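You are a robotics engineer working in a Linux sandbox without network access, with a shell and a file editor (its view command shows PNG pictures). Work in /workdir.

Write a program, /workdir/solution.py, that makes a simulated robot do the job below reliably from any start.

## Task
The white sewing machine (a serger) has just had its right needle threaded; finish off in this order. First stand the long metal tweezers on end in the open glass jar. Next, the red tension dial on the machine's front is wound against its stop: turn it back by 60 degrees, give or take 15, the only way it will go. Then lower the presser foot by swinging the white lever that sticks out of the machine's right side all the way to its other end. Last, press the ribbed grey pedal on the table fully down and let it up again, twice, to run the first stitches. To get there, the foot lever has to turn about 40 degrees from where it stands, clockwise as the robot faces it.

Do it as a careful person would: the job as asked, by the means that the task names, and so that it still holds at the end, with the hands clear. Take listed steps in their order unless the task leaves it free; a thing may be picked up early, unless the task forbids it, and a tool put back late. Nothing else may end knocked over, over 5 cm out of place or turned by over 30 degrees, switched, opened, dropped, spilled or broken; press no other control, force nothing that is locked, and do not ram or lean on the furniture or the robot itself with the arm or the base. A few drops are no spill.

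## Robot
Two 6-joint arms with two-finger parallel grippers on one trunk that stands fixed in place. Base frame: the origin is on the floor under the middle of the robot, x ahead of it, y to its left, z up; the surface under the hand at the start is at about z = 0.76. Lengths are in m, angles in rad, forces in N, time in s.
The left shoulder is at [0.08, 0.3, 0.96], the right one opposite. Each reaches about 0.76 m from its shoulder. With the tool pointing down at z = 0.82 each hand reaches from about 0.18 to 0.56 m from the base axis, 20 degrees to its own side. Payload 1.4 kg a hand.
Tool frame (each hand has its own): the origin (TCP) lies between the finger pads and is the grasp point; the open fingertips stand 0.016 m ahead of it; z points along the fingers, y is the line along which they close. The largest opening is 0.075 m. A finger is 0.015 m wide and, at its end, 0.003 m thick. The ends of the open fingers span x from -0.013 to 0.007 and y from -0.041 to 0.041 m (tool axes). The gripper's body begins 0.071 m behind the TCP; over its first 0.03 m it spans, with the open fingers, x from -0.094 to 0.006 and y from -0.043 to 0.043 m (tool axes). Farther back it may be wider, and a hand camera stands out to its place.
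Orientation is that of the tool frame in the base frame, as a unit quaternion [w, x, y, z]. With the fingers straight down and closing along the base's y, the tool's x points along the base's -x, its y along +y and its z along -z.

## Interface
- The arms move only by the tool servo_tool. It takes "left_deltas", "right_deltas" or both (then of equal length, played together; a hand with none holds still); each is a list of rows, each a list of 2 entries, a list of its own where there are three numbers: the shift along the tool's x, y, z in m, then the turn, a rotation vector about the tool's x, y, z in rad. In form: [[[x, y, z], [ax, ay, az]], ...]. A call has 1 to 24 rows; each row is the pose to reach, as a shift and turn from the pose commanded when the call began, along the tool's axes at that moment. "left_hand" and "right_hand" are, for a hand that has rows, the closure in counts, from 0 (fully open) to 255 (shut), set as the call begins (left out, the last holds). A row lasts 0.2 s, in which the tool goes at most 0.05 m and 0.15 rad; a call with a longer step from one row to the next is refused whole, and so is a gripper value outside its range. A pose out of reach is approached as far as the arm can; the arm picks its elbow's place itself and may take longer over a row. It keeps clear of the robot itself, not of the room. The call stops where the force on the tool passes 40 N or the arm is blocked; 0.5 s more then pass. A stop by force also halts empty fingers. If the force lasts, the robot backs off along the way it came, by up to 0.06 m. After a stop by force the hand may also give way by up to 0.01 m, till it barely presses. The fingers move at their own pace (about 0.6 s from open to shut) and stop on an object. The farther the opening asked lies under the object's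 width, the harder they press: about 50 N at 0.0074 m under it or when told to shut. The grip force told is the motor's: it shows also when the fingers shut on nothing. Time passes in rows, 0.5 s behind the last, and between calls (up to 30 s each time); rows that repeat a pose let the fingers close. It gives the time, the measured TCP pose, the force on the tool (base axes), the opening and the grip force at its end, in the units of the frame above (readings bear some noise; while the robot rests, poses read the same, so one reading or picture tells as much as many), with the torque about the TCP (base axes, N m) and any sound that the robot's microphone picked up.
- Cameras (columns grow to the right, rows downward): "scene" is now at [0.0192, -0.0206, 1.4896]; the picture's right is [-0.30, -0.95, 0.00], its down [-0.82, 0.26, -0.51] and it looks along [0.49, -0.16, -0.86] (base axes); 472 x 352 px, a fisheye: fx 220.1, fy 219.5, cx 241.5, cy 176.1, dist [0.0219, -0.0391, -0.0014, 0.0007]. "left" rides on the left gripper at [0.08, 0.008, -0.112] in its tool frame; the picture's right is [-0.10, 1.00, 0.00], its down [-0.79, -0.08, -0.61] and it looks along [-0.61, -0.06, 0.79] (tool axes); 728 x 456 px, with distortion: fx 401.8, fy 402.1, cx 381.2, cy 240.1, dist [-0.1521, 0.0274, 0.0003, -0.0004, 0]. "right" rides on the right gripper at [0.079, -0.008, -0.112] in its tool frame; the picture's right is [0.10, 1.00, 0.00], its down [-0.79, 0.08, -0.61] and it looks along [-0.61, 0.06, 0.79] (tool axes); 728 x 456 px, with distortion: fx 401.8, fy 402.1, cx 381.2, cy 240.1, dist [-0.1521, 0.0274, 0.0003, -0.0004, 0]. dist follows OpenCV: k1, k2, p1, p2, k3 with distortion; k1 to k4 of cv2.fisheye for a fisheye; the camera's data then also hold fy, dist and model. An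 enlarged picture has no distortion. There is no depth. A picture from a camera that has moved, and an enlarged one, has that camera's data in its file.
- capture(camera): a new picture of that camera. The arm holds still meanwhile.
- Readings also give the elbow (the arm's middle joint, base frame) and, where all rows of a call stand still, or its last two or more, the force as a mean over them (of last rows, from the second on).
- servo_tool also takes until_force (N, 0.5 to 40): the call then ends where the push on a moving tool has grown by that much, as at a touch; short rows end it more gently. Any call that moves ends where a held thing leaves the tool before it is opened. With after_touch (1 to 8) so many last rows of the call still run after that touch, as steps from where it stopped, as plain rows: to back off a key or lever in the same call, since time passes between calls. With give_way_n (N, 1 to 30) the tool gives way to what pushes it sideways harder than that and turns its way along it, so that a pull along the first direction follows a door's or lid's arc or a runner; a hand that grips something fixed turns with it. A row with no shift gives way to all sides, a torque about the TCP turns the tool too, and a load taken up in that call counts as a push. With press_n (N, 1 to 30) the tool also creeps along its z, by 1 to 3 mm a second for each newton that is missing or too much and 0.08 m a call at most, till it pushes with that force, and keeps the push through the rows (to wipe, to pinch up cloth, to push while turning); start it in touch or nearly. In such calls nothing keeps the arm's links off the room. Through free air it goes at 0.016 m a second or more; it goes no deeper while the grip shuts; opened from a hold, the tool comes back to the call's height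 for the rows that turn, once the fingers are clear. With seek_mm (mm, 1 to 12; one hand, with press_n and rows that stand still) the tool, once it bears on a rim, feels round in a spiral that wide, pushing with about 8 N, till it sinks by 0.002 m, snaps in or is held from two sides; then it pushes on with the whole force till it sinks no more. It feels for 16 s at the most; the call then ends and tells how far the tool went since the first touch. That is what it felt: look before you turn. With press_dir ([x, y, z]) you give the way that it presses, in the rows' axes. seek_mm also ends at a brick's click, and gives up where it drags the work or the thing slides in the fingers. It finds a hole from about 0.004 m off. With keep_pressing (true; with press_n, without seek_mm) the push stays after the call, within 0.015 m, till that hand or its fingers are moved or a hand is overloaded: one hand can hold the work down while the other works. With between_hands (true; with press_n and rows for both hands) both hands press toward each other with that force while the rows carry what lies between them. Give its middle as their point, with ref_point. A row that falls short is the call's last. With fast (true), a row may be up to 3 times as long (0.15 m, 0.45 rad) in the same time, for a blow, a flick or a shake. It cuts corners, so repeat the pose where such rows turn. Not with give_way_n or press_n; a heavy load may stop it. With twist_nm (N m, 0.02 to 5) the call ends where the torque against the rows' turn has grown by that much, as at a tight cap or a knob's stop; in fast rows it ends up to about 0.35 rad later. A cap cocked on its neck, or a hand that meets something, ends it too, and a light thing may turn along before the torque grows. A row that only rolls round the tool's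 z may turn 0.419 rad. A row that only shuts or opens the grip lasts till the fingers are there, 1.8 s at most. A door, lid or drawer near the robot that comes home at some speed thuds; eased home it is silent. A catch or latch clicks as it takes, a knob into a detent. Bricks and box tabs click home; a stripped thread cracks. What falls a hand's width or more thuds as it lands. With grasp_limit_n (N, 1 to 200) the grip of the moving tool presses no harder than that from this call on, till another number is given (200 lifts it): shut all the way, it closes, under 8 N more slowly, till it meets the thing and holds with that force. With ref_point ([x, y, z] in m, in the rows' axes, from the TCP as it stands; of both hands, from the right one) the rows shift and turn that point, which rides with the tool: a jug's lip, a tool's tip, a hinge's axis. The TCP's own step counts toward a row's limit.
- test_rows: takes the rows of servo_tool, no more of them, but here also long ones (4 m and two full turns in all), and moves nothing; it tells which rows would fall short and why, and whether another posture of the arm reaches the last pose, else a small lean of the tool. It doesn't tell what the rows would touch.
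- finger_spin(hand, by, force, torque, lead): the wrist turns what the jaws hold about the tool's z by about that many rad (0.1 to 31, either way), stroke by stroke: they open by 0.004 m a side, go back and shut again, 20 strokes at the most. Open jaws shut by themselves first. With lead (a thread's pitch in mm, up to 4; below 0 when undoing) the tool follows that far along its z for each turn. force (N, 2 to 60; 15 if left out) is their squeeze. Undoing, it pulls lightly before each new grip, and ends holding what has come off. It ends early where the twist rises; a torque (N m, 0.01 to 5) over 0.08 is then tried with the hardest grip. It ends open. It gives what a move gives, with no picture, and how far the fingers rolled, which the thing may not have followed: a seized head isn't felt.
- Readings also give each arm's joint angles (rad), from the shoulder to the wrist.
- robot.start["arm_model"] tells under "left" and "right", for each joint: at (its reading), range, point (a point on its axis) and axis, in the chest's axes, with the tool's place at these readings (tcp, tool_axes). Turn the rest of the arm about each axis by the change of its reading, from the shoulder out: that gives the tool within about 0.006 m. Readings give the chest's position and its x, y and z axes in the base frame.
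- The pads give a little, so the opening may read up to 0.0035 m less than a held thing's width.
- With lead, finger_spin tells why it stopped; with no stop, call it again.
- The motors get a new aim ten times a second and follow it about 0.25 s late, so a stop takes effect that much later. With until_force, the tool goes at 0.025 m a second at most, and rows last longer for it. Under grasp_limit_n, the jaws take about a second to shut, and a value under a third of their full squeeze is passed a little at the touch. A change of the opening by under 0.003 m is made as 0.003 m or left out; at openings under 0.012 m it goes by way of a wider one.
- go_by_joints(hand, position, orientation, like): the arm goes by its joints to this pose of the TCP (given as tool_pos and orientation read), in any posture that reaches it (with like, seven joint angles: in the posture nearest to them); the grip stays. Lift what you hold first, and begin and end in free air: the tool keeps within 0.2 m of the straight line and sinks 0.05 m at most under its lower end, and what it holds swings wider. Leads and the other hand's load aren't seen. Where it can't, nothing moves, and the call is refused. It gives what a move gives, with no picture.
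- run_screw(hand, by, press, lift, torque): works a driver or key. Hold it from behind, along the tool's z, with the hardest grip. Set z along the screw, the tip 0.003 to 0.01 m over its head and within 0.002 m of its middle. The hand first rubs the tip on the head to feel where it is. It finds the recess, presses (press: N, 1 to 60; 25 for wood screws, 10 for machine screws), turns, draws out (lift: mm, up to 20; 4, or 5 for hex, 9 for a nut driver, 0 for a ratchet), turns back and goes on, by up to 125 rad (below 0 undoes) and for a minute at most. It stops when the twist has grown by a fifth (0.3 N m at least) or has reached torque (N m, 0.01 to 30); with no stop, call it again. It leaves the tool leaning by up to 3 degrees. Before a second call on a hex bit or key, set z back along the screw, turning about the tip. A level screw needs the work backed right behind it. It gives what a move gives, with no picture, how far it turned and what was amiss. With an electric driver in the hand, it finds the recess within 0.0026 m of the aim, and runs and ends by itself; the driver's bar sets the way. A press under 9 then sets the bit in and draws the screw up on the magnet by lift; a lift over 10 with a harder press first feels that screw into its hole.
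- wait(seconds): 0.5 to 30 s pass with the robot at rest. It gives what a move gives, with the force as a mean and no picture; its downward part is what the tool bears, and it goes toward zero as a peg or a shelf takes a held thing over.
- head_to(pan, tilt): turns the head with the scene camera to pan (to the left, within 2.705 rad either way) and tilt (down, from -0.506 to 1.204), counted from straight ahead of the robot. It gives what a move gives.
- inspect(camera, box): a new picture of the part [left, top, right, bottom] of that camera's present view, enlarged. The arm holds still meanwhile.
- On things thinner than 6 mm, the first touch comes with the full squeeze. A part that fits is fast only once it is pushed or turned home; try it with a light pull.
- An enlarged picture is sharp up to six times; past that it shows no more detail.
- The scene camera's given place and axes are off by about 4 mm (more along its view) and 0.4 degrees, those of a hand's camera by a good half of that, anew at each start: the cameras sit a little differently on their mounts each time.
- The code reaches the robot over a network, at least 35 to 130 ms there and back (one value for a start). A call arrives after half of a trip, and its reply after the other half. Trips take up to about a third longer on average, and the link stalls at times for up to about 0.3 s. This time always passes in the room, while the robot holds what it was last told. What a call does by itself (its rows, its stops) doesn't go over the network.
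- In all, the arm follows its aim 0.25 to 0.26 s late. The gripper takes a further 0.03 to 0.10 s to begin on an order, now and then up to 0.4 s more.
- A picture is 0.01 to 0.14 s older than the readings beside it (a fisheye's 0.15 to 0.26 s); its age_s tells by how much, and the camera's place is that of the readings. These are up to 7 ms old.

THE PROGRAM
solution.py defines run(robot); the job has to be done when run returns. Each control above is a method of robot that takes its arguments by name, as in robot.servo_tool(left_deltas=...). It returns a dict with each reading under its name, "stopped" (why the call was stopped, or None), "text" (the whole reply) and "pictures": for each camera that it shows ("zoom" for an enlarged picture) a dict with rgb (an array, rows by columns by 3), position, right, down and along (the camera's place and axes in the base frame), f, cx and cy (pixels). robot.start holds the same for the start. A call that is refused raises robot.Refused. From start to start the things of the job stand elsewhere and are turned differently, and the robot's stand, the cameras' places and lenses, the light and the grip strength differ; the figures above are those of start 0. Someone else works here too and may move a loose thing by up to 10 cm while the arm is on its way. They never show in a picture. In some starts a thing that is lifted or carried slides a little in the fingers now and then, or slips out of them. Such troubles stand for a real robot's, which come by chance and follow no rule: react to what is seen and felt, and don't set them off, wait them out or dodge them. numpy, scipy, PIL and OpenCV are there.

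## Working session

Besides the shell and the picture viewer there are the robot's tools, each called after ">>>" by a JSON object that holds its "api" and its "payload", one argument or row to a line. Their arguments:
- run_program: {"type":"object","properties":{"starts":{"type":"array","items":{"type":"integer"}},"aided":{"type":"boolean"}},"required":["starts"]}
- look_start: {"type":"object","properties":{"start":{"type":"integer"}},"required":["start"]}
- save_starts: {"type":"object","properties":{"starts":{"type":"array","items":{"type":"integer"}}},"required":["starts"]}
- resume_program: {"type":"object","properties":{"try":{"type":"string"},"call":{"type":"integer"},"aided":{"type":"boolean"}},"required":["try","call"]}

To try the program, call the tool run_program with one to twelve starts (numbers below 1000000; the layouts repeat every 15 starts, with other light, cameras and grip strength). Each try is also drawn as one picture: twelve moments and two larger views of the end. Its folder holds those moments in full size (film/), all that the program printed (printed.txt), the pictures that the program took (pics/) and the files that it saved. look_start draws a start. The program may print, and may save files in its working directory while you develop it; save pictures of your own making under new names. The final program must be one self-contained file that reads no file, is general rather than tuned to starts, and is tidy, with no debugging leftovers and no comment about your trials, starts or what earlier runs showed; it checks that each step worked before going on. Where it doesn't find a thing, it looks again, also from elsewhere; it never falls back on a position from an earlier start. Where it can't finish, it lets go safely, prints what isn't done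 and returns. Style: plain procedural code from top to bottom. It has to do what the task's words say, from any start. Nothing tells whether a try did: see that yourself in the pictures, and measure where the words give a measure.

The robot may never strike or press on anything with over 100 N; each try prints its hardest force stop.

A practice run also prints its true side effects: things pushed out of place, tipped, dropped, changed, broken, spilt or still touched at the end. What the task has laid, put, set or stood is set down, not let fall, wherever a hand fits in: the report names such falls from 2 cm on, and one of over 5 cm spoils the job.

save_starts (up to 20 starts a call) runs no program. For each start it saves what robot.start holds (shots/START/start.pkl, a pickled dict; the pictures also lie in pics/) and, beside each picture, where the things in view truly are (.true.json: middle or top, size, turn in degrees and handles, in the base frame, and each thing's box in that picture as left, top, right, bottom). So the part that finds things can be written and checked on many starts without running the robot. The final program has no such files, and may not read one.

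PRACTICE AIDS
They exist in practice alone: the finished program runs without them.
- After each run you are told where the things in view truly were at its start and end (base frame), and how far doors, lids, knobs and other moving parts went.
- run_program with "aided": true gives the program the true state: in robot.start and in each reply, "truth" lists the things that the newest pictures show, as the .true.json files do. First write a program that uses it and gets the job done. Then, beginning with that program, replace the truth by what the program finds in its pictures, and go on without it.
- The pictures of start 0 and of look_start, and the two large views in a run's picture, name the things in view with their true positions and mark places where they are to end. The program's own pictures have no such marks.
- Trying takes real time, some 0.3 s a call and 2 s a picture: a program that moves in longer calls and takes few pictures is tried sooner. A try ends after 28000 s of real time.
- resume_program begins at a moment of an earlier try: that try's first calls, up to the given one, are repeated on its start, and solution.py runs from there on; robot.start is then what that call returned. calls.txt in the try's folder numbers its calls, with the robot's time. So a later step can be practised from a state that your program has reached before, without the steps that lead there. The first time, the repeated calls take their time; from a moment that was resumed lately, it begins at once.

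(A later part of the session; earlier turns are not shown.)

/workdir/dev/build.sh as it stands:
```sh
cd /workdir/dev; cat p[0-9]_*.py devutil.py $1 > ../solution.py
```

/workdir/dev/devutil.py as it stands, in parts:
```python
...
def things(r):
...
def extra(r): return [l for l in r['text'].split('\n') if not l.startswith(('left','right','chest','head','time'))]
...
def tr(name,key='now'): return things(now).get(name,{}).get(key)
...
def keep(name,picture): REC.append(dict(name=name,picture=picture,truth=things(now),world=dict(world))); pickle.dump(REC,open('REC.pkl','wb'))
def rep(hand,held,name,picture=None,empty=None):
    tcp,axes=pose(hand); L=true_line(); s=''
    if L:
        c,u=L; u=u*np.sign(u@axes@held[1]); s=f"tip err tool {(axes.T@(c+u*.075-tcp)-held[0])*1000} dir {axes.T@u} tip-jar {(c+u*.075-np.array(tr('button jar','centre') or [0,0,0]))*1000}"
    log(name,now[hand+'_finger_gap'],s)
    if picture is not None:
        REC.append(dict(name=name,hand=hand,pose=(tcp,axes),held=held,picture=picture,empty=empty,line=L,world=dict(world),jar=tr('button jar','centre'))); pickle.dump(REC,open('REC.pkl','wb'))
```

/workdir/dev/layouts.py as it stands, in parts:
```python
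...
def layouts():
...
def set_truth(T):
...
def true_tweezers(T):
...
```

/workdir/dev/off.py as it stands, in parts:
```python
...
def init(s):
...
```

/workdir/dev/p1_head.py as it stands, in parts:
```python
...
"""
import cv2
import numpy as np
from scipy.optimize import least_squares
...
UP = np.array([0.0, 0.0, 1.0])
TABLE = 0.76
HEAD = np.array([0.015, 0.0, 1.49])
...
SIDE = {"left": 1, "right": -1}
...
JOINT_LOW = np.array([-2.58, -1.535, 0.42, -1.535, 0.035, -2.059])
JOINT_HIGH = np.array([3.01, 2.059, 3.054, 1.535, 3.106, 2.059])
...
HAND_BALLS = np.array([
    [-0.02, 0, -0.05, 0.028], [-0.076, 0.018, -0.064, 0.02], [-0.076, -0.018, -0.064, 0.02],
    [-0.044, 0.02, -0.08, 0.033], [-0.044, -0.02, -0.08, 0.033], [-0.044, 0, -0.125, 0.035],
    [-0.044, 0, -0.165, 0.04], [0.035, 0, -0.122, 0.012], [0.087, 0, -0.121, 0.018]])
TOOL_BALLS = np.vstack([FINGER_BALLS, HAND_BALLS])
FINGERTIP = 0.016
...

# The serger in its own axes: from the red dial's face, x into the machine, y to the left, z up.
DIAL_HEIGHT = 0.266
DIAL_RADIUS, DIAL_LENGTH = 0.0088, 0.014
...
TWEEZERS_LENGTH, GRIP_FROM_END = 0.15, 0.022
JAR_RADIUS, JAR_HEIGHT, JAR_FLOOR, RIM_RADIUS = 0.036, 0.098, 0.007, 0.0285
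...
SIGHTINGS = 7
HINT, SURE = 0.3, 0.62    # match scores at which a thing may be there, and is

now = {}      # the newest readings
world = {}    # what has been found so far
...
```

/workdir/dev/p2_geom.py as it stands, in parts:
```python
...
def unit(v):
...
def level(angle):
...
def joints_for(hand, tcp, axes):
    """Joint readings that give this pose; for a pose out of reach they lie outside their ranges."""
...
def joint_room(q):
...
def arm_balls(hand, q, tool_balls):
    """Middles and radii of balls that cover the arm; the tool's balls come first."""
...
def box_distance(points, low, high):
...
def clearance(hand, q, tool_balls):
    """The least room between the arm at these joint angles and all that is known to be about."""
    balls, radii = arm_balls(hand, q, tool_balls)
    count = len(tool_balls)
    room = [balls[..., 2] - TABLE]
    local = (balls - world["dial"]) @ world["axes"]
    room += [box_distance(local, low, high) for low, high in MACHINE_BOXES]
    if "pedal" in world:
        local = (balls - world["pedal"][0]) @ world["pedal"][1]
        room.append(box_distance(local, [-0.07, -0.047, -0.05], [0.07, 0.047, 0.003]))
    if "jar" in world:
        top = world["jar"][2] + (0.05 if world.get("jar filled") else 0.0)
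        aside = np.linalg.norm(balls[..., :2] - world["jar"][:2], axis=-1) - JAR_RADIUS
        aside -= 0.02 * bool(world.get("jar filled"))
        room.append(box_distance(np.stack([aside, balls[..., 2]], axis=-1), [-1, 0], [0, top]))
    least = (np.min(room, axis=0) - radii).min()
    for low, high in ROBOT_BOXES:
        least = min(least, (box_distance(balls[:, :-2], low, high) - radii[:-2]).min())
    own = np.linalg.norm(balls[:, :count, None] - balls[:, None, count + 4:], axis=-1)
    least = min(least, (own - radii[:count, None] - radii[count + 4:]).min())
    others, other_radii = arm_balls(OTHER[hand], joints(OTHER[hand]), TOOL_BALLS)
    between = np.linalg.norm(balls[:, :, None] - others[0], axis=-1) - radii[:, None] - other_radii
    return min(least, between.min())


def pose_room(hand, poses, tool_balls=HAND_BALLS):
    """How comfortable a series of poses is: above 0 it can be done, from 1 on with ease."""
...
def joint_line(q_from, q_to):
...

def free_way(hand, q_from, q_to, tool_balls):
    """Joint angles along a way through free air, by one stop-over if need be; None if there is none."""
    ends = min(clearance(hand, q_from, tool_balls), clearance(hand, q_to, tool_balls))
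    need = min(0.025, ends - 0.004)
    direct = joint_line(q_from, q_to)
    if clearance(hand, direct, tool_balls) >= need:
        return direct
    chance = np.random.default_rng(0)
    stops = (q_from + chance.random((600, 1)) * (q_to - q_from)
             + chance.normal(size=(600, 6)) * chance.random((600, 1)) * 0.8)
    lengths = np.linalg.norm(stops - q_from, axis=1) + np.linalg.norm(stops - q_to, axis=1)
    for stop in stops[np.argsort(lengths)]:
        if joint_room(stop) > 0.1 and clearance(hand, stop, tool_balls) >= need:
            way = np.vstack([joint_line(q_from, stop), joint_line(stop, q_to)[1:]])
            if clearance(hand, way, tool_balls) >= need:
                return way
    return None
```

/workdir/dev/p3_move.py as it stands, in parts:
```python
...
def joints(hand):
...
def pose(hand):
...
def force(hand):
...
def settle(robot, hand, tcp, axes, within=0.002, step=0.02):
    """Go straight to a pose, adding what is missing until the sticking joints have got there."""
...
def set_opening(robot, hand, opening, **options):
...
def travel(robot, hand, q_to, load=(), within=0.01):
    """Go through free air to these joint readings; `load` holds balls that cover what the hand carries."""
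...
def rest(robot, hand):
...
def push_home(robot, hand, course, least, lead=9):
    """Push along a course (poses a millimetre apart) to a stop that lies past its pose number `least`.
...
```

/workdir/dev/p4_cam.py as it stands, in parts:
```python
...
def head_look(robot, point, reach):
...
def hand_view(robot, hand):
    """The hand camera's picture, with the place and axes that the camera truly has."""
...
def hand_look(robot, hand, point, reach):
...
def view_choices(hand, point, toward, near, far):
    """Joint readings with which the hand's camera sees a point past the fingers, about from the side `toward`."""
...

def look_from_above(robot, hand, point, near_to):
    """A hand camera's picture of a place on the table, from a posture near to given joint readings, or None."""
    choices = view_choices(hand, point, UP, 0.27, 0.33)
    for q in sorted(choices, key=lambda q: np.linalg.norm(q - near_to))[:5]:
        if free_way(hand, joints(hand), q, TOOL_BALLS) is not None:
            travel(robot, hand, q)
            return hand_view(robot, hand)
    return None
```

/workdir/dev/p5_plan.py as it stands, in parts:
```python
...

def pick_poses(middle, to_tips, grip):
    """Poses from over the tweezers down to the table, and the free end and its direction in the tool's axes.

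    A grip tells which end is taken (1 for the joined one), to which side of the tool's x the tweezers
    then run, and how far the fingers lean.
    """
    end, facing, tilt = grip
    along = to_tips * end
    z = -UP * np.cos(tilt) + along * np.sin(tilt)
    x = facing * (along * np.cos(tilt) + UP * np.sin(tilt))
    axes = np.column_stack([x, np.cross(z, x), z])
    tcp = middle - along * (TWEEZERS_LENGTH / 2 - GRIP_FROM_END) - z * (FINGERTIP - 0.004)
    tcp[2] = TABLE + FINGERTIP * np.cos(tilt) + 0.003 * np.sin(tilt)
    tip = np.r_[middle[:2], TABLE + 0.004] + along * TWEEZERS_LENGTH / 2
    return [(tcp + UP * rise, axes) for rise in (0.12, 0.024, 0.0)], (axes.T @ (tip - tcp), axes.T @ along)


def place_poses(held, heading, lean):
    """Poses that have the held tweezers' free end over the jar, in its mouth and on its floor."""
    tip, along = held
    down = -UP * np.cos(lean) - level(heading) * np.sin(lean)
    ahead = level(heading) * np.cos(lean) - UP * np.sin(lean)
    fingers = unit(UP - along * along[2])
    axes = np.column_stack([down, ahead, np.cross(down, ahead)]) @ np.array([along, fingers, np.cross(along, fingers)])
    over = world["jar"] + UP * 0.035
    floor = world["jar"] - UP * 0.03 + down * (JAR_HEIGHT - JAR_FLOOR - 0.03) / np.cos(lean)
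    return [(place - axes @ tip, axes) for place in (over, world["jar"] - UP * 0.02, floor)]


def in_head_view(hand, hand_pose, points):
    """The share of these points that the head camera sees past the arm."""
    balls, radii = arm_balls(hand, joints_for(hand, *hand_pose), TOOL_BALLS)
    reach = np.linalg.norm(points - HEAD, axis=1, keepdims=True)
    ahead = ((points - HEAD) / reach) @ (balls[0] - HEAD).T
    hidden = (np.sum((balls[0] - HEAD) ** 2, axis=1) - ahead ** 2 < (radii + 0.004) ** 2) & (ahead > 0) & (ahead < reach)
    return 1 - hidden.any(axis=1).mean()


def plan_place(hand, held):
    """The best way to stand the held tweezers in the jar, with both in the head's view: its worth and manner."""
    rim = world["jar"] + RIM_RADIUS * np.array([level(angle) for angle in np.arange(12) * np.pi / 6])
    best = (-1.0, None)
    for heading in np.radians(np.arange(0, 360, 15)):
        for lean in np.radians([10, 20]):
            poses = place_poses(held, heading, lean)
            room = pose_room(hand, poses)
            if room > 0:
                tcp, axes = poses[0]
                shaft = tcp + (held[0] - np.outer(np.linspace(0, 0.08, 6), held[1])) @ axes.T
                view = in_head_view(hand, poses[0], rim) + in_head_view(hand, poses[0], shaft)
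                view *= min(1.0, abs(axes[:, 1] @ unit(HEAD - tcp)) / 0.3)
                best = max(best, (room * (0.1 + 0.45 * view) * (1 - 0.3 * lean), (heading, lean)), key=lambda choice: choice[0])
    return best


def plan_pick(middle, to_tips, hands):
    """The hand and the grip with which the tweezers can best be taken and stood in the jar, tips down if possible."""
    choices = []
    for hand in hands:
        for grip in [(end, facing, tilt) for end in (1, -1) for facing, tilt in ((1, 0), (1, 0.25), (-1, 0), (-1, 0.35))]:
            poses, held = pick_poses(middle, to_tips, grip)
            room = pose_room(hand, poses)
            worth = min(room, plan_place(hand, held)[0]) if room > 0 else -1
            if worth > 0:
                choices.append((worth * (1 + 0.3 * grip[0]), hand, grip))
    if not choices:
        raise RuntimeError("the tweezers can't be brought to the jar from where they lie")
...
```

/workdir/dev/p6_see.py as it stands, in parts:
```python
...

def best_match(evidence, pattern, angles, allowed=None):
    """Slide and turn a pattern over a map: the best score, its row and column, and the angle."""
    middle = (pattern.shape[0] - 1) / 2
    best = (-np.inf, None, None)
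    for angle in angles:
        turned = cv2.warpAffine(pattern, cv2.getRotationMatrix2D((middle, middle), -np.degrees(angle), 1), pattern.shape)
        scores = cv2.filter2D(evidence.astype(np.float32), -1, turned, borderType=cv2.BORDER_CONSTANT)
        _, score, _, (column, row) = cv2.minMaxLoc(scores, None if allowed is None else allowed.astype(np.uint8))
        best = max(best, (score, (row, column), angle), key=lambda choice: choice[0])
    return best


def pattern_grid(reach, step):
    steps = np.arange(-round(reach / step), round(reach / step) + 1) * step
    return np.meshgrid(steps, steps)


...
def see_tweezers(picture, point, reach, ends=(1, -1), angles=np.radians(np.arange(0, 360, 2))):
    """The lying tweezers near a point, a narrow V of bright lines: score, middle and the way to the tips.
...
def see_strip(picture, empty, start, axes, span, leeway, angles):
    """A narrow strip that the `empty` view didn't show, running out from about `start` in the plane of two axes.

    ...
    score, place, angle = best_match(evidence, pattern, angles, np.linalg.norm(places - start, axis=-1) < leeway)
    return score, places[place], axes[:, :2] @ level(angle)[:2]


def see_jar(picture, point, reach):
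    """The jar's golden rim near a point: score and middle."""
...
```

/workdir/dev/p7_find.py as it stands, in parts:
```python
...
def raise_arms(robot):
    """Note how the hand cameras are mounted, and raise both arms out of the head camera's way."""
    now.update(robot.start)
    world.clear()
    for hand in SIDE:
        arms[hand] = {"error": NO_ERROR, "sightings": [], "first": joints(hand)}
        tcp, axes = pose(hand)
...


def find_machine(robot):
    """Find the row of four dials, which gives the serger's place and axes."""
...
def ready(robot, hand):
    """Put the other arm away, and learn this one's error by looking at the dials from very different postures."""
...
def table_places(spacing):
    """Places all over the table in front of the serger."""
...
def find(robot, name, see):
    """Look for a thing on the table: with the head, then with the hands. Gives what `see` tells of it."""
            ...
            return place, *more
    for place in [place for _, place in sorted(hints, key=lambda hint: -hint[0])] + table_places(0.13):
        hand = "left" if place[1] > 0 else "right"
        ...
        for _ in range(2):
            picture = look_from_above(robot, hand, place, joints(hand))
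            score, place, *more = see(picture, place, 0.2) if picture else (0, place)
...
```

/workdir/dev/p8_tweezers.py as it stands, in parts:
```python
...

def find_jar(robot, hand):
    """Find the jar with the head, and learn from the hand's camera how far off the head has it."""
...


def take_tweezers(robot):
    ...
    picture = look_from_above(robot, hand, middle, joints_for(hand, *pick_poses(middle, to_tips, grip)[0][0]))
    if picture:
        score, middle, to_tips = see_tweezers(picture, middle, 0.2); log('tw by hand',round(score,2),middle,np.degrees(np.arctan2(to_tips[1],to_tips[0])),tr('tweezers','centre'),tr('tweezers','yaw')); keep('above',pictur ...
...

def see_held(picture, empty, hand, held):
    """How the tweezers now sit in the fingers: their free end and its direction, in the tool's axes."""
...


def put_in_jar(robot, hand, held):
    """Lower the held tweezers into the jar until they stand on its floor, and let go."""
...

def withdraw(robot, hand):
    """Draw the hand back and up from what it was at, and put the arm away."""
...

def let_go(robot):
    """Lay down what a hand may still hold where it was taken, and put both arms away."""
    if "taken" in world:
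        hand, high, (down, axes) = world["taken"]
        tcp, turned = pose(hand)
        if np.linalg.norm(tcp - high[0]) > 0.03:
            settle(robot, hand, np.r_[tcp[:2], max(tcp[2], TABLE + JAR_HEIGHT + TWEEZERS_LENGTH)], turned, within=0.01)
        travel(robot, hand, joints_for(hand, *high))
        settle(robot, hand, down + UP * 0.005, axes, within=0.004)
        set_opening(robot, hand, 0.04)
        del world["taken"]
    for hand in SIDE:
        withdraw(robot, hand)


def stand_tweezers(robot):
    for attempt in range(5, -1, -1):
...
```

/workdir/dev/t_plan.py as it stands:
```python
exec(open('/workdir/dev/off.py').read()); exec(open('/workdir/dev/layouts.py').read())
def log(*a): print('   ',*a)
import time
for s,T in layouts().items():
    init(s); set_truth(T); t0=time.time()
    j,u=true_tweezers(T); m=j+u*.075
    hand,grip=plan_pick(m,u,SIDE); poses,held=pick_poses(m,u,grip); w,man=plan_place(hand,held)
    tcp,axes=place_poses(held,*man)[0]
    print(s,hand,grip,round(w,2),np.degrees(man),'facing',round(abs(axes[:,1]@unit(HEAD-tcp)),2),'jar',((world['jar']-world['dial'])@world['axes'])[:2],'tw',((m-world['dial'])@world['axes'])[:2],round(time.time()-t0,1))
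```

```bash
cd /workdir/dev
python - <<'E'
def sub(f,old,new,n=1):
    s=open(f).read(); assert s.count(old)>=1,(f,old); open(f,'w').write(s.replace(old,new))
def between(f,a,b,new):
    s=open(f).read(); i=s.index(a); j=s.index(b,i) if b else len(s); open(f,'w').write(s[:i]+new+s[j:])
between('p1_head.py','ROBOT_BOXES','\n# The serger','''BEAM = ([-0.085, -0.43, 0.785], [0.162, 0.43, 0.862])
ROBOT_BOXES = [BEAM, ([-0.12, -0.05, 0.0], [-0.02, 0.05, 1.6]),                      # the head's mast
               ([0.02, 0.26, 0.86], [0.1, 0.34, 0.92]), ([0.02, -0.34, 0.86], [0.1, -0.26, 0.92])]    # the arms' feet
''')
between('p2_geom.py','def free_way',None,'''def free_way(hand, q_from, q_to, tool_balls):
    """Joint angles along a way through free air, by one stop-over if need be; None if there is none.

    The way stays above the height of the jar, which someone may have moved.
    """
    def margins(q):
        balls, radii = arm_balls(hand, q, tool_balls)
        return np.array([clearance(hand, q, tool_balls), (balls[..., 2] - radii).min() - TABLE - JAR_HEIGHT])

    need = np.minimum(0.025, np.minimum(margins(q_from), margins(q_to)) - 0.004)
    direct = joint_line(q_from, q_to)
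    if np.all(margins(direct) >= need):
        return direct
    chance = np.random.default_rng(0)
    stops = (q_from + chance.random((900, 1)) * (q_to - q_from)
             + chance.normal(size=(900, 6)) * chance.random((900, 1)) * 0.8)
    lengths = np.linalg.norm(stops - q_from, axis=1) + np.linalg.norm(stops - q_to, axis=1)
    for stop in stops[np.argsort(lengths)]:
        if joint_room(stop) > 0.1 and np.all(margins(stop) >= need):
            way = np.vstack([joint_line(q_from, stop), joint_line(stop, q_to)[1:]])
            if np.all(margins(way) >= need):
                return way
    return None


''')
between('p4_cam.py','def look_from_above',None,'''def look_from_above(robot, hand, point, reach, near_to):
    """A hand camera's picture of a place on the table, from a posture near to given joint readings, or None."""
    choices = view_choices(hand, point, UP, 0.27, 0.33)
    for q in sorted(choices, key=lambda q: np.linalg.norm(q - near_to))[:5]:
        if free_way(hand, joints(hand), q, TOOL_BALLS) is not None:
            travel(robot, hand, q)
            return hand_look(robot, hand, point, reach)
    return None


''')
between('p5_plan.py','def pick_poses','def in_head_view','''def pick_poses(middle, to_tips, grip):
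    """The poses for taking the tweezers, and their free end and its direction in the tool's axes.

    The poses are high above, just above, down on the table, and drawn out from under the robot's beam.
    A grip tells which end is taken (1 for the joined one), to which side of the tool's x the tweezers
    then run, and how far the fingers lean.
    """
    end, facing, tilt = grip
    along = to_tips * end
    z = -UP * np.cos(tilt) + along * np.sin(tilt)
    x = facing * (along * np.cos(tilt) + UP * np.sin(tilt))
    axes = np.column_stack([x, np.cross(z, x), z])
    tcp = middle - along * (TWEEZERS_LENGTH / 2 - GRIP_FROM_END) - z * (FINGERTIP - 0.004)
    tcp[2] = TABLE + FINGERTIP * np.cos(tilt) + 0.003 * np.sin(tilt)
    tip = np.r_[middle[:2], TABLE + 0.004] + along * TWEEZERS_LENGTH / 2
    backs = np.arange(0, TWEEZERS_LENGTH, 0.005)
    under_beam = box_distance(tip + UP * 0.06 - np.outer(backs, along), *BEAM) < 0.015
    out = tcp - along * backs[under_beam].max(initial=0)
    places = [out + UP * 0.125, tcp + UP * 0.024, tcp, out + UP * 0.01]
    return [(place, axes) for place in places], (axes.T @ (tip - tcp), axes.T @ along)


def place_poses(held, heading, lean):
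    """Poses that have the held tweezers' free end beside the jar, over it, in its mouth and on its floor."""
    tip, along = held
    down = -UP * np.cos(lean) - level(heading) * np.sin(lean)
    ahead = level(heading) * np.cos(lean) - UP * np.sin(lean)
    fingers = unit(UP - along * along[2])
    axes = np.column_stack([down, ahead, np.cross(down, ahead)]) @ np.array([along, fingers, np.cross(along, fingers)])
    over = world["jar"] + UP * 0.035
    floor = world["jar"] - UP * 0.03 + down * (JAR_HEIGHT - JAR_FLOOR - 0.03) / np.cos(lean)
    places = [over - level(heading) * 0.07, over, world["jar"] - UP * 0.02, floor]
    return [(place - axes @ tip, axes) for place in places]


''')
sub('p5_plan.py','tcp, axes = poses[0]','tcp, axes = poses[1]')
sub('p5_plan.py','in_head_view(hand, poses[0], rim) + in_head_view(hand, poses[0], shaft)','in_head_view(hand, poses[1], rim) + in_head_view(hand, poses[1], shaft)')
between('p6_see.py','def best_match','def pattern_grid','''def best_match(evidence, pattern, angles, allowed=None):
    """Slide and turn a pattern over a map: the best score, its row and column, and the angle."""
    middle = (pattern.shape[0] - 1) / 2

    def match(angle):
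        turned = cv2.warpAffine(pattern, cv2.getRotationMatrix2D((middle, middle), -np.degrees(angle), 1), pattern.shape)
        scores = cv2.filter2D(evidence.astype(np.float32), -1, turned, borderType=cv2.BORDER_CONSTANT)
        _, score, _, (column, row) = cv2.minMaxLoc(scores if allowed is None else scores * allowed)
        return score, (row, column), angle

    angle = max(map(match, angles))[2]
    return max(map(match, angle + np.radians([-1, -0.5, 0, 0.5, 1])))


''')
E
cd ..; python dev/t_plan.py 2>&1 | sed 's/place_poses(held,\*man)\[0\]//'
```

```text
    [(0.66, 'right', (-1, 1, 0)), (0.4, 'left', (-1, -1, 0.35)), (0.36, 'right', (-1, 1, 0.25)), (0.3, 'right', (1, -1, 0.35))]
0 right (-1, 1, 0) 0.95 [90. 10.] facing 0.45 jar [-0.329  0.175] tw [-0.291 -0.083] 0.2
    [(0.63, 'right', (-1, 1, 0)), (0.61, 'right', (-1, 1, 0.25)), (0.42, 'right', (-1, -1, 0.35)), (0.16, 'right', (1, 1, 0))]
1 right (-1, 1, 0) 0.9 [90. 20.] facing 0.45 jar [-0.321  0.004] tw [-0.313 -0.19 ] 0.2
    [(1.23, 'right', (1, 1, 0.25)), (1.16, 'right', (1, 1, 0)), (0.78, 'right', (1, -1, 0.35)), (0.66, 'right', (-1, 1, 0.25))]
2 right (1, 1, 0.25) 0.95 [90. 10.] facing 0.45 jar [-0.428  0.068] tw [-0.383 -0.185] 0.2
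    [(1.23, 'right', (1, 1, 0.25)), (0.97, 'right', (1, 1, 0))]
3 right (1, 1, 0.25) 0.95 [75. 10.] facing 0.47 jar [-0.351  0.048] tw [-0.414 -0.271] 0.1
Traceback (most recent call last):
  File "/workdir/dev/t_plan.py", line 7, in <module>
    hand,grip=plan_pick(m,u,SIDE); poses,held=pick_poses(m,u,grip); w,man=plan_place(hand,held)
              ~~~~~~~~~^^^^^^^^^^
  File "/workdir/dev/p5_plan.py", line 75, in plan_pick
    raise RuntimeError("the tweezers can't be brought to the jar from where they lie")
RuntimeError: the tweezers can't be brought to the jar from where they lie
```

```bash
cd /workdir; cat > /tmp/a6.py <<'E'
exec(open('/workdir/dev/off.py').read()); exec(open('/workdir/dev/layouts.py').read())
def log(*a): print('   ',*a)
T=layouts()[4]; init(4); set_truth(T)
j,u=true_tweezers(T); m=j+u*.075
for grip in [(1,1,0),(1,1,.12),(1,1,.25),(1,1,-.15),(1,-1,0),(1,-1,.35)]:
    poses,held=pick_poses(m,u,grip)
    print(grip,[(round(joint_room(joints_for('right',*p)),2),round(clearance('right',joints_for('right',*p),HAND_BALLS),3)) for p in poses],poses[2][0],poses[3][0])
poses,held=pick_poses(m,u,(1,1,0))
for h in np.radians(np.arange(0,360,15)):
  for lean in np.radians([10,20,30]):
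    P=place_poses(held,h,lean); r=[(round(joint_room(joints_for('right',*p)),2),round(clearance('right',joints_for('right',*p),HAND_BALLS),3)) for p in P]
    if min(x[0] for x in r[1:])>0: print(np.degrees([h,lean]),r)
E
python /tmp/a6.py | sed 's/np.float64//g'
```

```text
(1, 1, 0) [((0.52), (0.035)), ((0.79), (0.042)), ((0.77), (0.024)), ((0.81), (0.011))] [ 0.021 -0.536  0.776] [ 0.011 -0.565  0.786]
(1, 1, 0.12) [((0.4), (0.017)), ((0.81), (0.029)), ((0.81), (0.018)), ((0.8), (-0.001))] [ 0.02  -0.538  0.776] [ 0.011 -0.566  0.786]
(1, 1, 0.25) [((0.26), (-0.001)), ((0.68), (0.016)), ((0.76), (0.009)), ((0.66), (-0.014))] [ 0.02  -0.539  0.776] [ 0.01  -0.568  0.786]
(1, 1, -0.15) [((0.68), (0.06)), ((0.64), (0.026)), ((0.61), (0.003)), ((0.75), (0.026))] [ 0.021 -0.535  0.775] [ 0.012 -0.563  0.785]
(1, -1, 0) [((-0.92), (0.065)), ((-0.9), (0.009)), ((-0.9), (0.009)), ((-0.92), (0.03))] [ 0.021 -0.536  0.776] [ 0.011 -0.565  0.786]
(1, -1, 0.35) [((-0.97), (0.029)), ((-0.95), (0.043)), ((-0.95), (0.021)), ((-0.97), (0.029))] [ 0.019 -0.54   0.776] [ 0.01  -0.569  0.786]
[ 0. 30.] [((0.46), (-0.011)), ((0.55), (0.04)), ((0.33), (0.037)), ((0.02), (-0.011))]
[30. 30.] [((0.5), (-0.004)), ((0.55), (0.043)), ((0.34), (0.039)), ((0.03), (-0.011))]
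[45. 20.] [((0.2), (0.025)), ((0.48), (0.045)), ((0.26), (0.048)), ((0.02), (-0.007))]
[45. 30.] [((0.58), (0.032)), ((0.6), (0.058)), ((0.39), (0.055)), ((0.12), (-0.003))]
[60. 10.] [((-0.71), (0.04)), ((0.14), (0.069)), ((0.14), (0.04)), ((0.15), (0.02))]
[60. 20.] [((-0.17), (0.067)), ((0.39), (0.072)), ((0.39), (0.06)), ((0.27), (0.02))]
[60. 30.] [((0.26), (0.073)), ((0.65), (0.08)), ((0.49), (0.077)), ((0.29), (0.023))]
[75. 20.] [((-0.39), (0.052)), ((0.2), (0.093)), ((0.32), (0.079)), ((0.07), (0.027))]
[75. 30.] [((-0.05), (0.076)), ((0.51), (0.103)), ((0.52), (0.083)), ((0.47), (0.04))]
[90. 30.] [((-0.26), (0.06)), ((0.11), (0.087)), ((0.31), (0.083)), ((0.01), (0.04))]
[300.  30.] [((-0.22), (0.063)), ((0.2), (0.093)), ((0.43), (0.079)), ((0.1), (0.023))]
[315.  20.] [((-0.33), (0.055)), ((0.31), (0.094)), ((0.31), (0.048)), ((0.21), (-0.007))]
[315.  30.] [((0.01), (0.08)), ((0.54), (0.098)), ((0.54), (0.069)), ((0.44), (-0.003))]
[330.  10.] [((-0.68), (0.041)), ((0.15), (0.061)), ((0.15), (0.021)), ((0.14), (-0.03))]
[330.  20.] [((-0.1), (0.061)), ((0.43), (0.065)), ((0.38), (0.043)), ((0.21), (-0.028))]
[330.  30.] [((0.33), (0.063)), ((0.67), (0.074)), ((0.46), (0.063)), ((0.24), (-0.011))]
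[345.  30.] [((0.61), (0.023)), ((0.59), (0.054)), ((0.37), (0.051)), ((0.1), (-0.011))]
```

```bash
cd /workdir/dev; cat > edit.py <<'E'
def sub(f,old,new):
    s=open(f).read(); assert s.count(old)>=1,(f,old); open(f,'w').write(s.replace(old,new))
def between(f,a,b,new):
    s=open(f).read(); i=s.index(a); j=s.index(b,i) if b else len(s); open(f,'w').write(s[:i]+new+s[j:])
E
python - <<'E'
from edit import *
sub('p5_plan.py','*BEAM) < 0.015','*BEAM) < 0.012')
sub('p5_plan.py','out + UP * 0.01]','out + UP * 0.014]')
sub('p5_plan.py','def place_poses(held, heading, lean):','def place_poses(held, heading, lean, aside):')
sub('p5_plan.py','over - level(heading) * 0.07','over + level(heading) * aside')
between('p5_plan.py','def plan_place','def plan_pick','''def plan_place(hand, held):
    """The best way to stand the held tweezers in the jar, with both in the head's view: its worth and manner."""
    rim = world["jar"] + RIM_RADIUS * np.array([level(angle) for angle in np.arange(12) * np.pi / 6])
    best = (-1.0, None)
    for manner in product(np.radians(np.arange(0, 360, 15)), np.radians([10, 20]), (-0.07, 0.07)):
        poses = place_poses(held, *manner)
        room = pose_room(hand, poses)
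        if room > 0:
            tcp, axes = poses[1]
            shaft = tcp + (held[0] - np.outer(np.linspace(0, 0.09, 7), held[1])) @ axes.T
            view = min(in_head_view(hand, one, points) for one in poses[:2] for points in (rim, shaft))
            view *= min(1.0, abs(axes[:, 1] @ unit(HEAD - tcp)) / 0.3)
            best = max(best, (np.sqrt(room) * view ** 2 * (1 - 0.3 * manner[1]), manner), key=lambda choice: choice[0])
    return best


''')
sub('p5_plan.py','((1, 0), (1, 0.25), (-1, 0), (-1, 0.35))','((1, -0.08), (1, 0.05), (1, 0.25), (-1, 0), (-1, 0.35))')
sub('p1_head.py','import cv2\n','from itertools import product\n\nimport cv2\n')
sub('t_plan.py','place_poses(held,*man)[0]','place_poses(held,*man)[1]')
sub('t_plan.py','np.degrees(man),','np.degrees(man[:2]),man[2],')
E
cd ..; python dev/t_plan.py 2>&1
```

```text
    [(0.66, 'right', (-1, 1, 0.05)), (0.66, 'right', (-1, 1, -0.08)), (0.59, 'right', (1, -1, 0.35)), (0.5, 'left', (-1, -1, 0.35))]
0 right (-1, 1, 0.05) 0.95 [90. 10.] -0.07 facing 0.44 jar [-0.329  0.175] tw [-0.291 -0.083] 0.4
    [(0.63, 'right', (-1, 1, 0.05)), (0.62, 'right', (-1, 1, -0.08)), (0.61, 'right', (-1, 1, 0.25)), (0.53, 'right', (-1, -1, 0.35))]
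1 right (-1, 1, 0.05) 0.9 [90. 20.] -0.07 facing 0.46 jar [-0.321  0.004] tw [-0.313 -0.19 ] 0.4
    [(1.23, 'right', (1, 1, 0.25)), (1.18, 'right', (1, 1, 0.05)), (1.16, 'right', (1, 1, -0.08)), (0.78, 'right', (1, -1, 0.35))]
2 right (1, 1, 0.25) 0.95 [90. 10.] -0.07 facing 0.46 jar [-0.428  0.068] tw [-0.383 -0.185] 0.6
    [(1.23, 'right', (1, 1, 0.25)), (1.23, 'right', (1, 1, 0.05)), (0.37, 'right', (1, 1, -0.08))]
3 right (1, 1, 0.25) 0.95 [75. 10.] -0.07 facing 0.47 jar [-0.351  0.048] tw [-0.414 -0.271] 0.4
    [(0.24, 'right', (1, 1, -0.08)), (0.22, 'right', (1, 1, 0.05))]
4 right (1, 1, -0.08) 0.68 [60. 20.] 0.07 facing 0.58 jar [-0.268  0.083] tw [-0.264 -0.246] 0.1
    [(1.23, 'right', (1, 1, 0.25)), (1.23, 'right', (1, 1, 0.05)), (1.16, 'left', (1, 1, -0.08)), (0.79, 'right', (1, 1, -0.08))]
5 right (1, 1, 0.25) 0.95 [90. 10.] -0.07 facing 0.51 jar [-0.239 -0.08 ] tw [-0.45  -0.162] 0.6
    [(0.83, 'right', (1, -1, 0.35)), (0.66, 'right', (-1, 1, -0.08)), (0.56, 'right', (-1, 1, 0.05)), (0.07, 'right', (-1, 1, 0.25))]
6 right (1, -1, 0.35) 0.76 [120.  20.] -0.07 facing 0.52 jar [-0.373  0.181] tw [-0.336 -0.079] 0.4
    [(1.16, 'right', (1, 1, -0.08)), (0.88, 'right', (1, 1, 0.05))]
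7 right (1, 1, -0.08) 0.9 [90. 20.] -0.07 facing 0.44 jar [-0.339  0.04 ] tw [-0.315 -0.188] 0.2
    [(1.2, 'right', (1, 1, -0.08)), (1.0, 'right', (1, 1, 0.05)), (0.07, 'right', (1, 1, 0.25))]
8 right (1, 1, -0.08) 0.92 [75. 10.] -0.07 facing 0.59 jar [-0.234 -0.068] tw [-0.327 -0.268] 0.4
    [(0.63, 'right', (1, 1, -0.08)), (0.39, 'right', (1, 1, 0.05)), (0.33, 'right', (-1, 1, 0.25)), (0.22, 'right', (-1, -1, 0.35))]
9 right (1, 1, -0.08) 0.9 [45. 20.] -0.07 facing 0.47 jar [-0.231 -0.033] tw [-0.282 -0.235] 0.6
    [(1.23, 'right', (1, 1, 0.25)), (1.23, 'right', (1, 1, 0.05)), (1.16, 'right', (1, 1, -0.08)), (0.99, 'right', (1, -1, 0.35))]
10 right (1, 1, 0.25) 0.95 [ 0. 10.] -0.07 facing 0.37 jar [-0.313  0.14 ] tw [-0.256 -0.145] 0.8
    [(0.85, 'right', (1, -1, 0.35))]
11 right (1, -1, 0.35) 0.65 [105.  20.] -0.07 facing 0.63 jar [-0.259  0.088] tw [-0.265 -0.074] 0.1
    [(0.93, 'left', (1, -1, 0.35)), (0.66, 'right', (-1, 1, 0.25)), (0.66, 'right', (-1, 1, 0.05)), (0.63, 'right', (-1, 1, -0.08))]
12 left (1, -1, 0.35) 0.72 [240.  20.] -0.07 facing 0.57 jar [-0.285  0.041] tw [-0.38  -0.077] 0.8
    [(1.16, 'left', (1, 1, 0.25)), (1.07, 'left', (1, 1, 0.05)), (0.6, 'right', (1, -1, 0.35)), (0.58, 'left', (1, 1, -0.08))]
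13 left (1, 1, 0.25) 0.9 [285.  20.] 0.07 facing 0.49 jar [-0.322 -0.012] tw [-0.323 -0.261] 0.4
    [(0.99, 'right', (1, -1, 0.35)), (0.94, 'right', (1, 1, 0.25)), (0.42, 'right', (-1, 1, -0.08)), (0.34, 'right', (1, 1, 0.05))]
14 right (1, -1, 0.35) 0.76 [105.  20.] -0.07 facing 0.43 jar [-0.402 -0.03 ] tw [-0.263 -0.12 ] 0.4
```

```bash
cd /workdir/dev; python - <<'E'
from edit import *
between('p8_tweezers.py','def find_jar','def see_held','''def find_jar(robot):
    world["jar"] = find(robot, "jar", see_jar)[0] - world["head error"]


def take_tweezers(robot):
    """Find and pick up the tweezers. Gives the hand, and their free end and its direction in its axes."""
    find_jar(robot)
    middle, to_tips = find(robot, "tweezers", see_tweezers); log('tw found',middle,tr('tweezers','centre'))
    hand, grip = plan_pick(middle, to_tips, SIDE)
    ready(robot, hand)
    set_opening(robot, hand, 0.075)

    picture = look_from_above(robot, hand, world["jar"], 0.07, joints(hand))
    score, jar = see_jar(picture, world["jar"], 0.07) if picture else (0, None)
    log('jar',world['jar'],'by hand',score,jar,tr('button jar','centre'))
    if score > HINT and np.linalg.norm(world["last jar"] - jar) < 0.022:
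        world["jar"], world["head error"] = jar, world["last jar"] - jar

    picture = look_from_above(robot, hand, middle, 0.12, joints_for(hand, *pick_poses(middle, to_tips, grip)[0][0]))
    if picture:
        score, middle, to_tips = see_tweezers(picture, middle, 0.13); log('tw by hand',round(score,2),middle,np.degrees(np.arctan2(to_tips[1],to_tips[0])),tr('tweezers','centre'),tr('tweezers','yaw')); keep('above',picture)
        if score < SURE:
            raise RuntimeError("the tweezers aren't where they were")
        hand, grip = plan_pick(middle, to_tips, [hand])
    set_opening(robot, hand, 0.04)
    travel(robot, hand, joints_for(hand, *pick_poses(middle, to_tips, grip)[0][0]))
    for _ in range(3):
        (high, low, (down, axes), out), held = pick_poses(middle, to_tips, grip)
        settle(robot, hand, *low, within=0.003)
        planned = middle
        angles = np.arctan2(to_tips[1], to_tips[0]) + np.radians(np.arange(-6, 7, 2))
        picture = hand_view(robot, hand); keep('low',picture)
        score, middle, to_tips = see_tweezers(picture, middle, 0.1, [grip[0]], angles); log('tw low',round(score,2),middle,np.degrees(np.arctan2(to_tips[1],to_tips[0])),tr('tweezers','centre'))
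        if score < HINT or np.linalg.norm(middle - planned) > 0.025:
            raise RuntimeError("the tweezers aren't where they were")
        if np.linalg.norm(middle - planned) < 0.005:
            break

    push_home(robot, hand, [(down + UP * rise, axes) for rise in np.arange(0.024, -0.015, -0.001)], 15, lead=6)
    log('down',pose(hand)[0]-down,force(hand))
    world["taken"] = (hand, high, out)
    set_opening(robot, hand, 0.0); log('shut',pose(hand)[0]-down,now[hand+'_finger_gap'])
    settle(robot, hand, *out, within=0.004, step=0.008)
    settle(robot, hand, *high, within=0.01)
    rep(hand,held,'lifted',hand_view(robot,hand))
    return hand, held


def look_at_jar(robot):
    """The head's close view of the jar and the air above it, or None if the jar is no longer there."""
    picture = head_look(robot, world["jar"] + UP * 0.05, 0.12)
    score, jar = see_jar(picture, world["jar"], 0.1); log('jar seen',round(score,2),(jar-world['head error']-world['jar'])*1000)
    return picture if score > HINT and np.linalg.norm(jar - world["head error"] - world["jar"]) < 0.008 else None


''')
between('p8_tweezers.py','def put_in_jar','def withdraw','''def aim_at_jar(robot, hand, as_taken):
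    """Bring the held tweezers' free end into the jar's mouth. Gives the pose at its floor and the empty jar's picture."""
    held = as_taken
    for _ in range(8):
        manner = plan_place(hand, held)[1]; log('place',manner)
        if manner is None:
            raise RuntimeError("the jar is out of reach")
        beside, over = place_poses(held, *manner)[:2]
        load = [[*(held[0] - held[1] * back), 0.008] for back in (0, 0.03, 0.06, 0.09)]
        travel(robot, hand, joints_for(hand, *beside), load)
        empty = look_at_jar(robot)
        if empty:
            settle(robot, hand, *over, within=0.003, step=0.015)
        picture = empty and look_at_jar(robot)
        if not picture:
            find_jar(robot)
            continue
        rep(hand,held,'over',picture,empty)
        planned, held = held, see_held(picture, empty, hand, as_taken)
        if np.linalg.norm(held[0] - planned[0]) > 0.012:
            continue
        _, over, mouth, floor = place_poses(held, *manner)
        settle(robot, hand, *over, within=0.003, step=0.01)
        settle(robot, hand, *mouth, within=0.003, step=0.01)
        picture = look_at_jar(robot); rep(hand,held,'mouth',picture,empty)
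        if picture and np.linalg.norm(see_held(picture, empty, hand, as_taken)[0] - held[0]) < 0.018:
            return floor, empty
        settle(robot, hand, *over, within=0.005, step=0.01)
    raise RuntimeError("the tweezers can't be brought into the jar's mouth")


def put_in_jar(robot, hand, held):
    """Lower the held tweezers into the jar until they stand on its floor, and let go."""
    (tcp, axes), empty = aim_at_jar(robot, hand, held)
    way = unit(tcp - pose(hand)[0])
    course = [(tcp + way * depth, axes) for depth in np.arange(-0.025, 0.02, 0.001)]
    settle(robot, hand, *course[0], within=0.004, step=0.008)
    reached = push_home(robot, hand, course, 8, lead=5)
    log('floor at',reached-25); rep(hand,held,'floor',head_look(robot, world["jar"] + UP * 0.05, 0.12),empty)
    set_opening(robot, hand, 0.03); log(extra(now))
    del world["taken"]
    withdraw(robot, hand)
    picture = look_at_jar(robot); rep(hand,held,'end',picture,empty)
    if not picture or see_strip(picture, empty, world["jar"] + world["head error"], np.eye(3), (-0.033, 0.033), 0.022,
                                np.radians(np.arange(0, 180, 3)))[0] < SURE:
        raise RuntimeError("the tweezers aren't seen in the jar")
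    world["jar filled"] = True


''')
between('p8_tweezers.py','def let_go','def stand_tweezers','''def let_go(robot):
    """Lay down what a hand may still hold where it was taken, and put both arms away."""
    if "taken" in world:
        hand, high, (out, axes) = world["taken"]
        tcp, turned = pose(hand)
        if np.linalg.norm((tcp - out)[:2]) > 0.04:
            settle(robot, hand, np.r_[tcp[:2], max(tcp[2], TABLE + JAR_HEIGHT + TWEEZERS_LENGTH)], turned, within=0.01)
            travel(robot, hand, joints_for(hand, *high))
        settle(robot, hand, out - UP * 0.008, axes, within=0.004)
        set_opening(robot, hand, 0.04)
        del world["taken"]
    for hand in SIDE:
        withdraw(robot, hand)


''')
sub('p7_find.py','''    for place in [place for _, place in sorted''','''    if "taken" in world:
        raise RuntimeError(f"the {name} can't be seen past the hand")
    for place in [place for _, place in sorted''')
sub('p7_find.py','look_from_above(robot, hand, place, joints(hand))','look_from_above(robot, hand, place, 0.15, joints(hand))')
sub('p7_find.py','    world.clear()\n','    world.clear()\n    world["head error"] = np.zeros(3)\n')
sub('p6_see.py','''    return score, places[place], axes[:, :2] @ level(angle)[:2]''','''    log('strip',round(score,2))
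    return score, places[place], axes[:, :2] @ level(angle)[:2]''')
sub('p1_head.py','HINT, SURE = 0.3, 0.62','HINT, SURE = 0.3, 0.55')
sub('devutil.py',"    if picture is not None:","    if picture:")
E
cat > e8.py <<'E'
def run(robot):
    raise_arms(robot); find_machine(robot)
    world['pedal']=find(robot,'pedal',see_pedal)
    hand,held=take_tweezers(robot)
    manner=plan_place(hand,held)[1]
    tcp,axes=place_poses(held,*manner)[0]
    tcp=tcp-level(manner[0])*(0.12+manner[2])-UP*0.05
    travel(robot,hand,joints_for(hand,tcp,axes))
    set_opening(robot,hand,0.05); del world['taken']; log(extra(now)); rest(robot,hand)
    for place in table_places(0.2):
        p=head_look(robot,place,0.18); keep('tile',p)
        c=tr('tweezers','centre')
        if c: C=np.array(c)
    log('dropped',C,things(now).get('tweezers'),things(now).get('tweezer leg'))
    keep('head',head_look(robot,C,0.12))
    set_opening(robot,hand,0.075)
    for k in range(3):
        p=look_from_above(robot,hand,C,0.12,np.random.default_rng(k).uniform(JOINT_LOW,JOINT_HIGH))
        if p: keep('above',p)
E
sh build.sh e8.py
```

```text
(no output)
```

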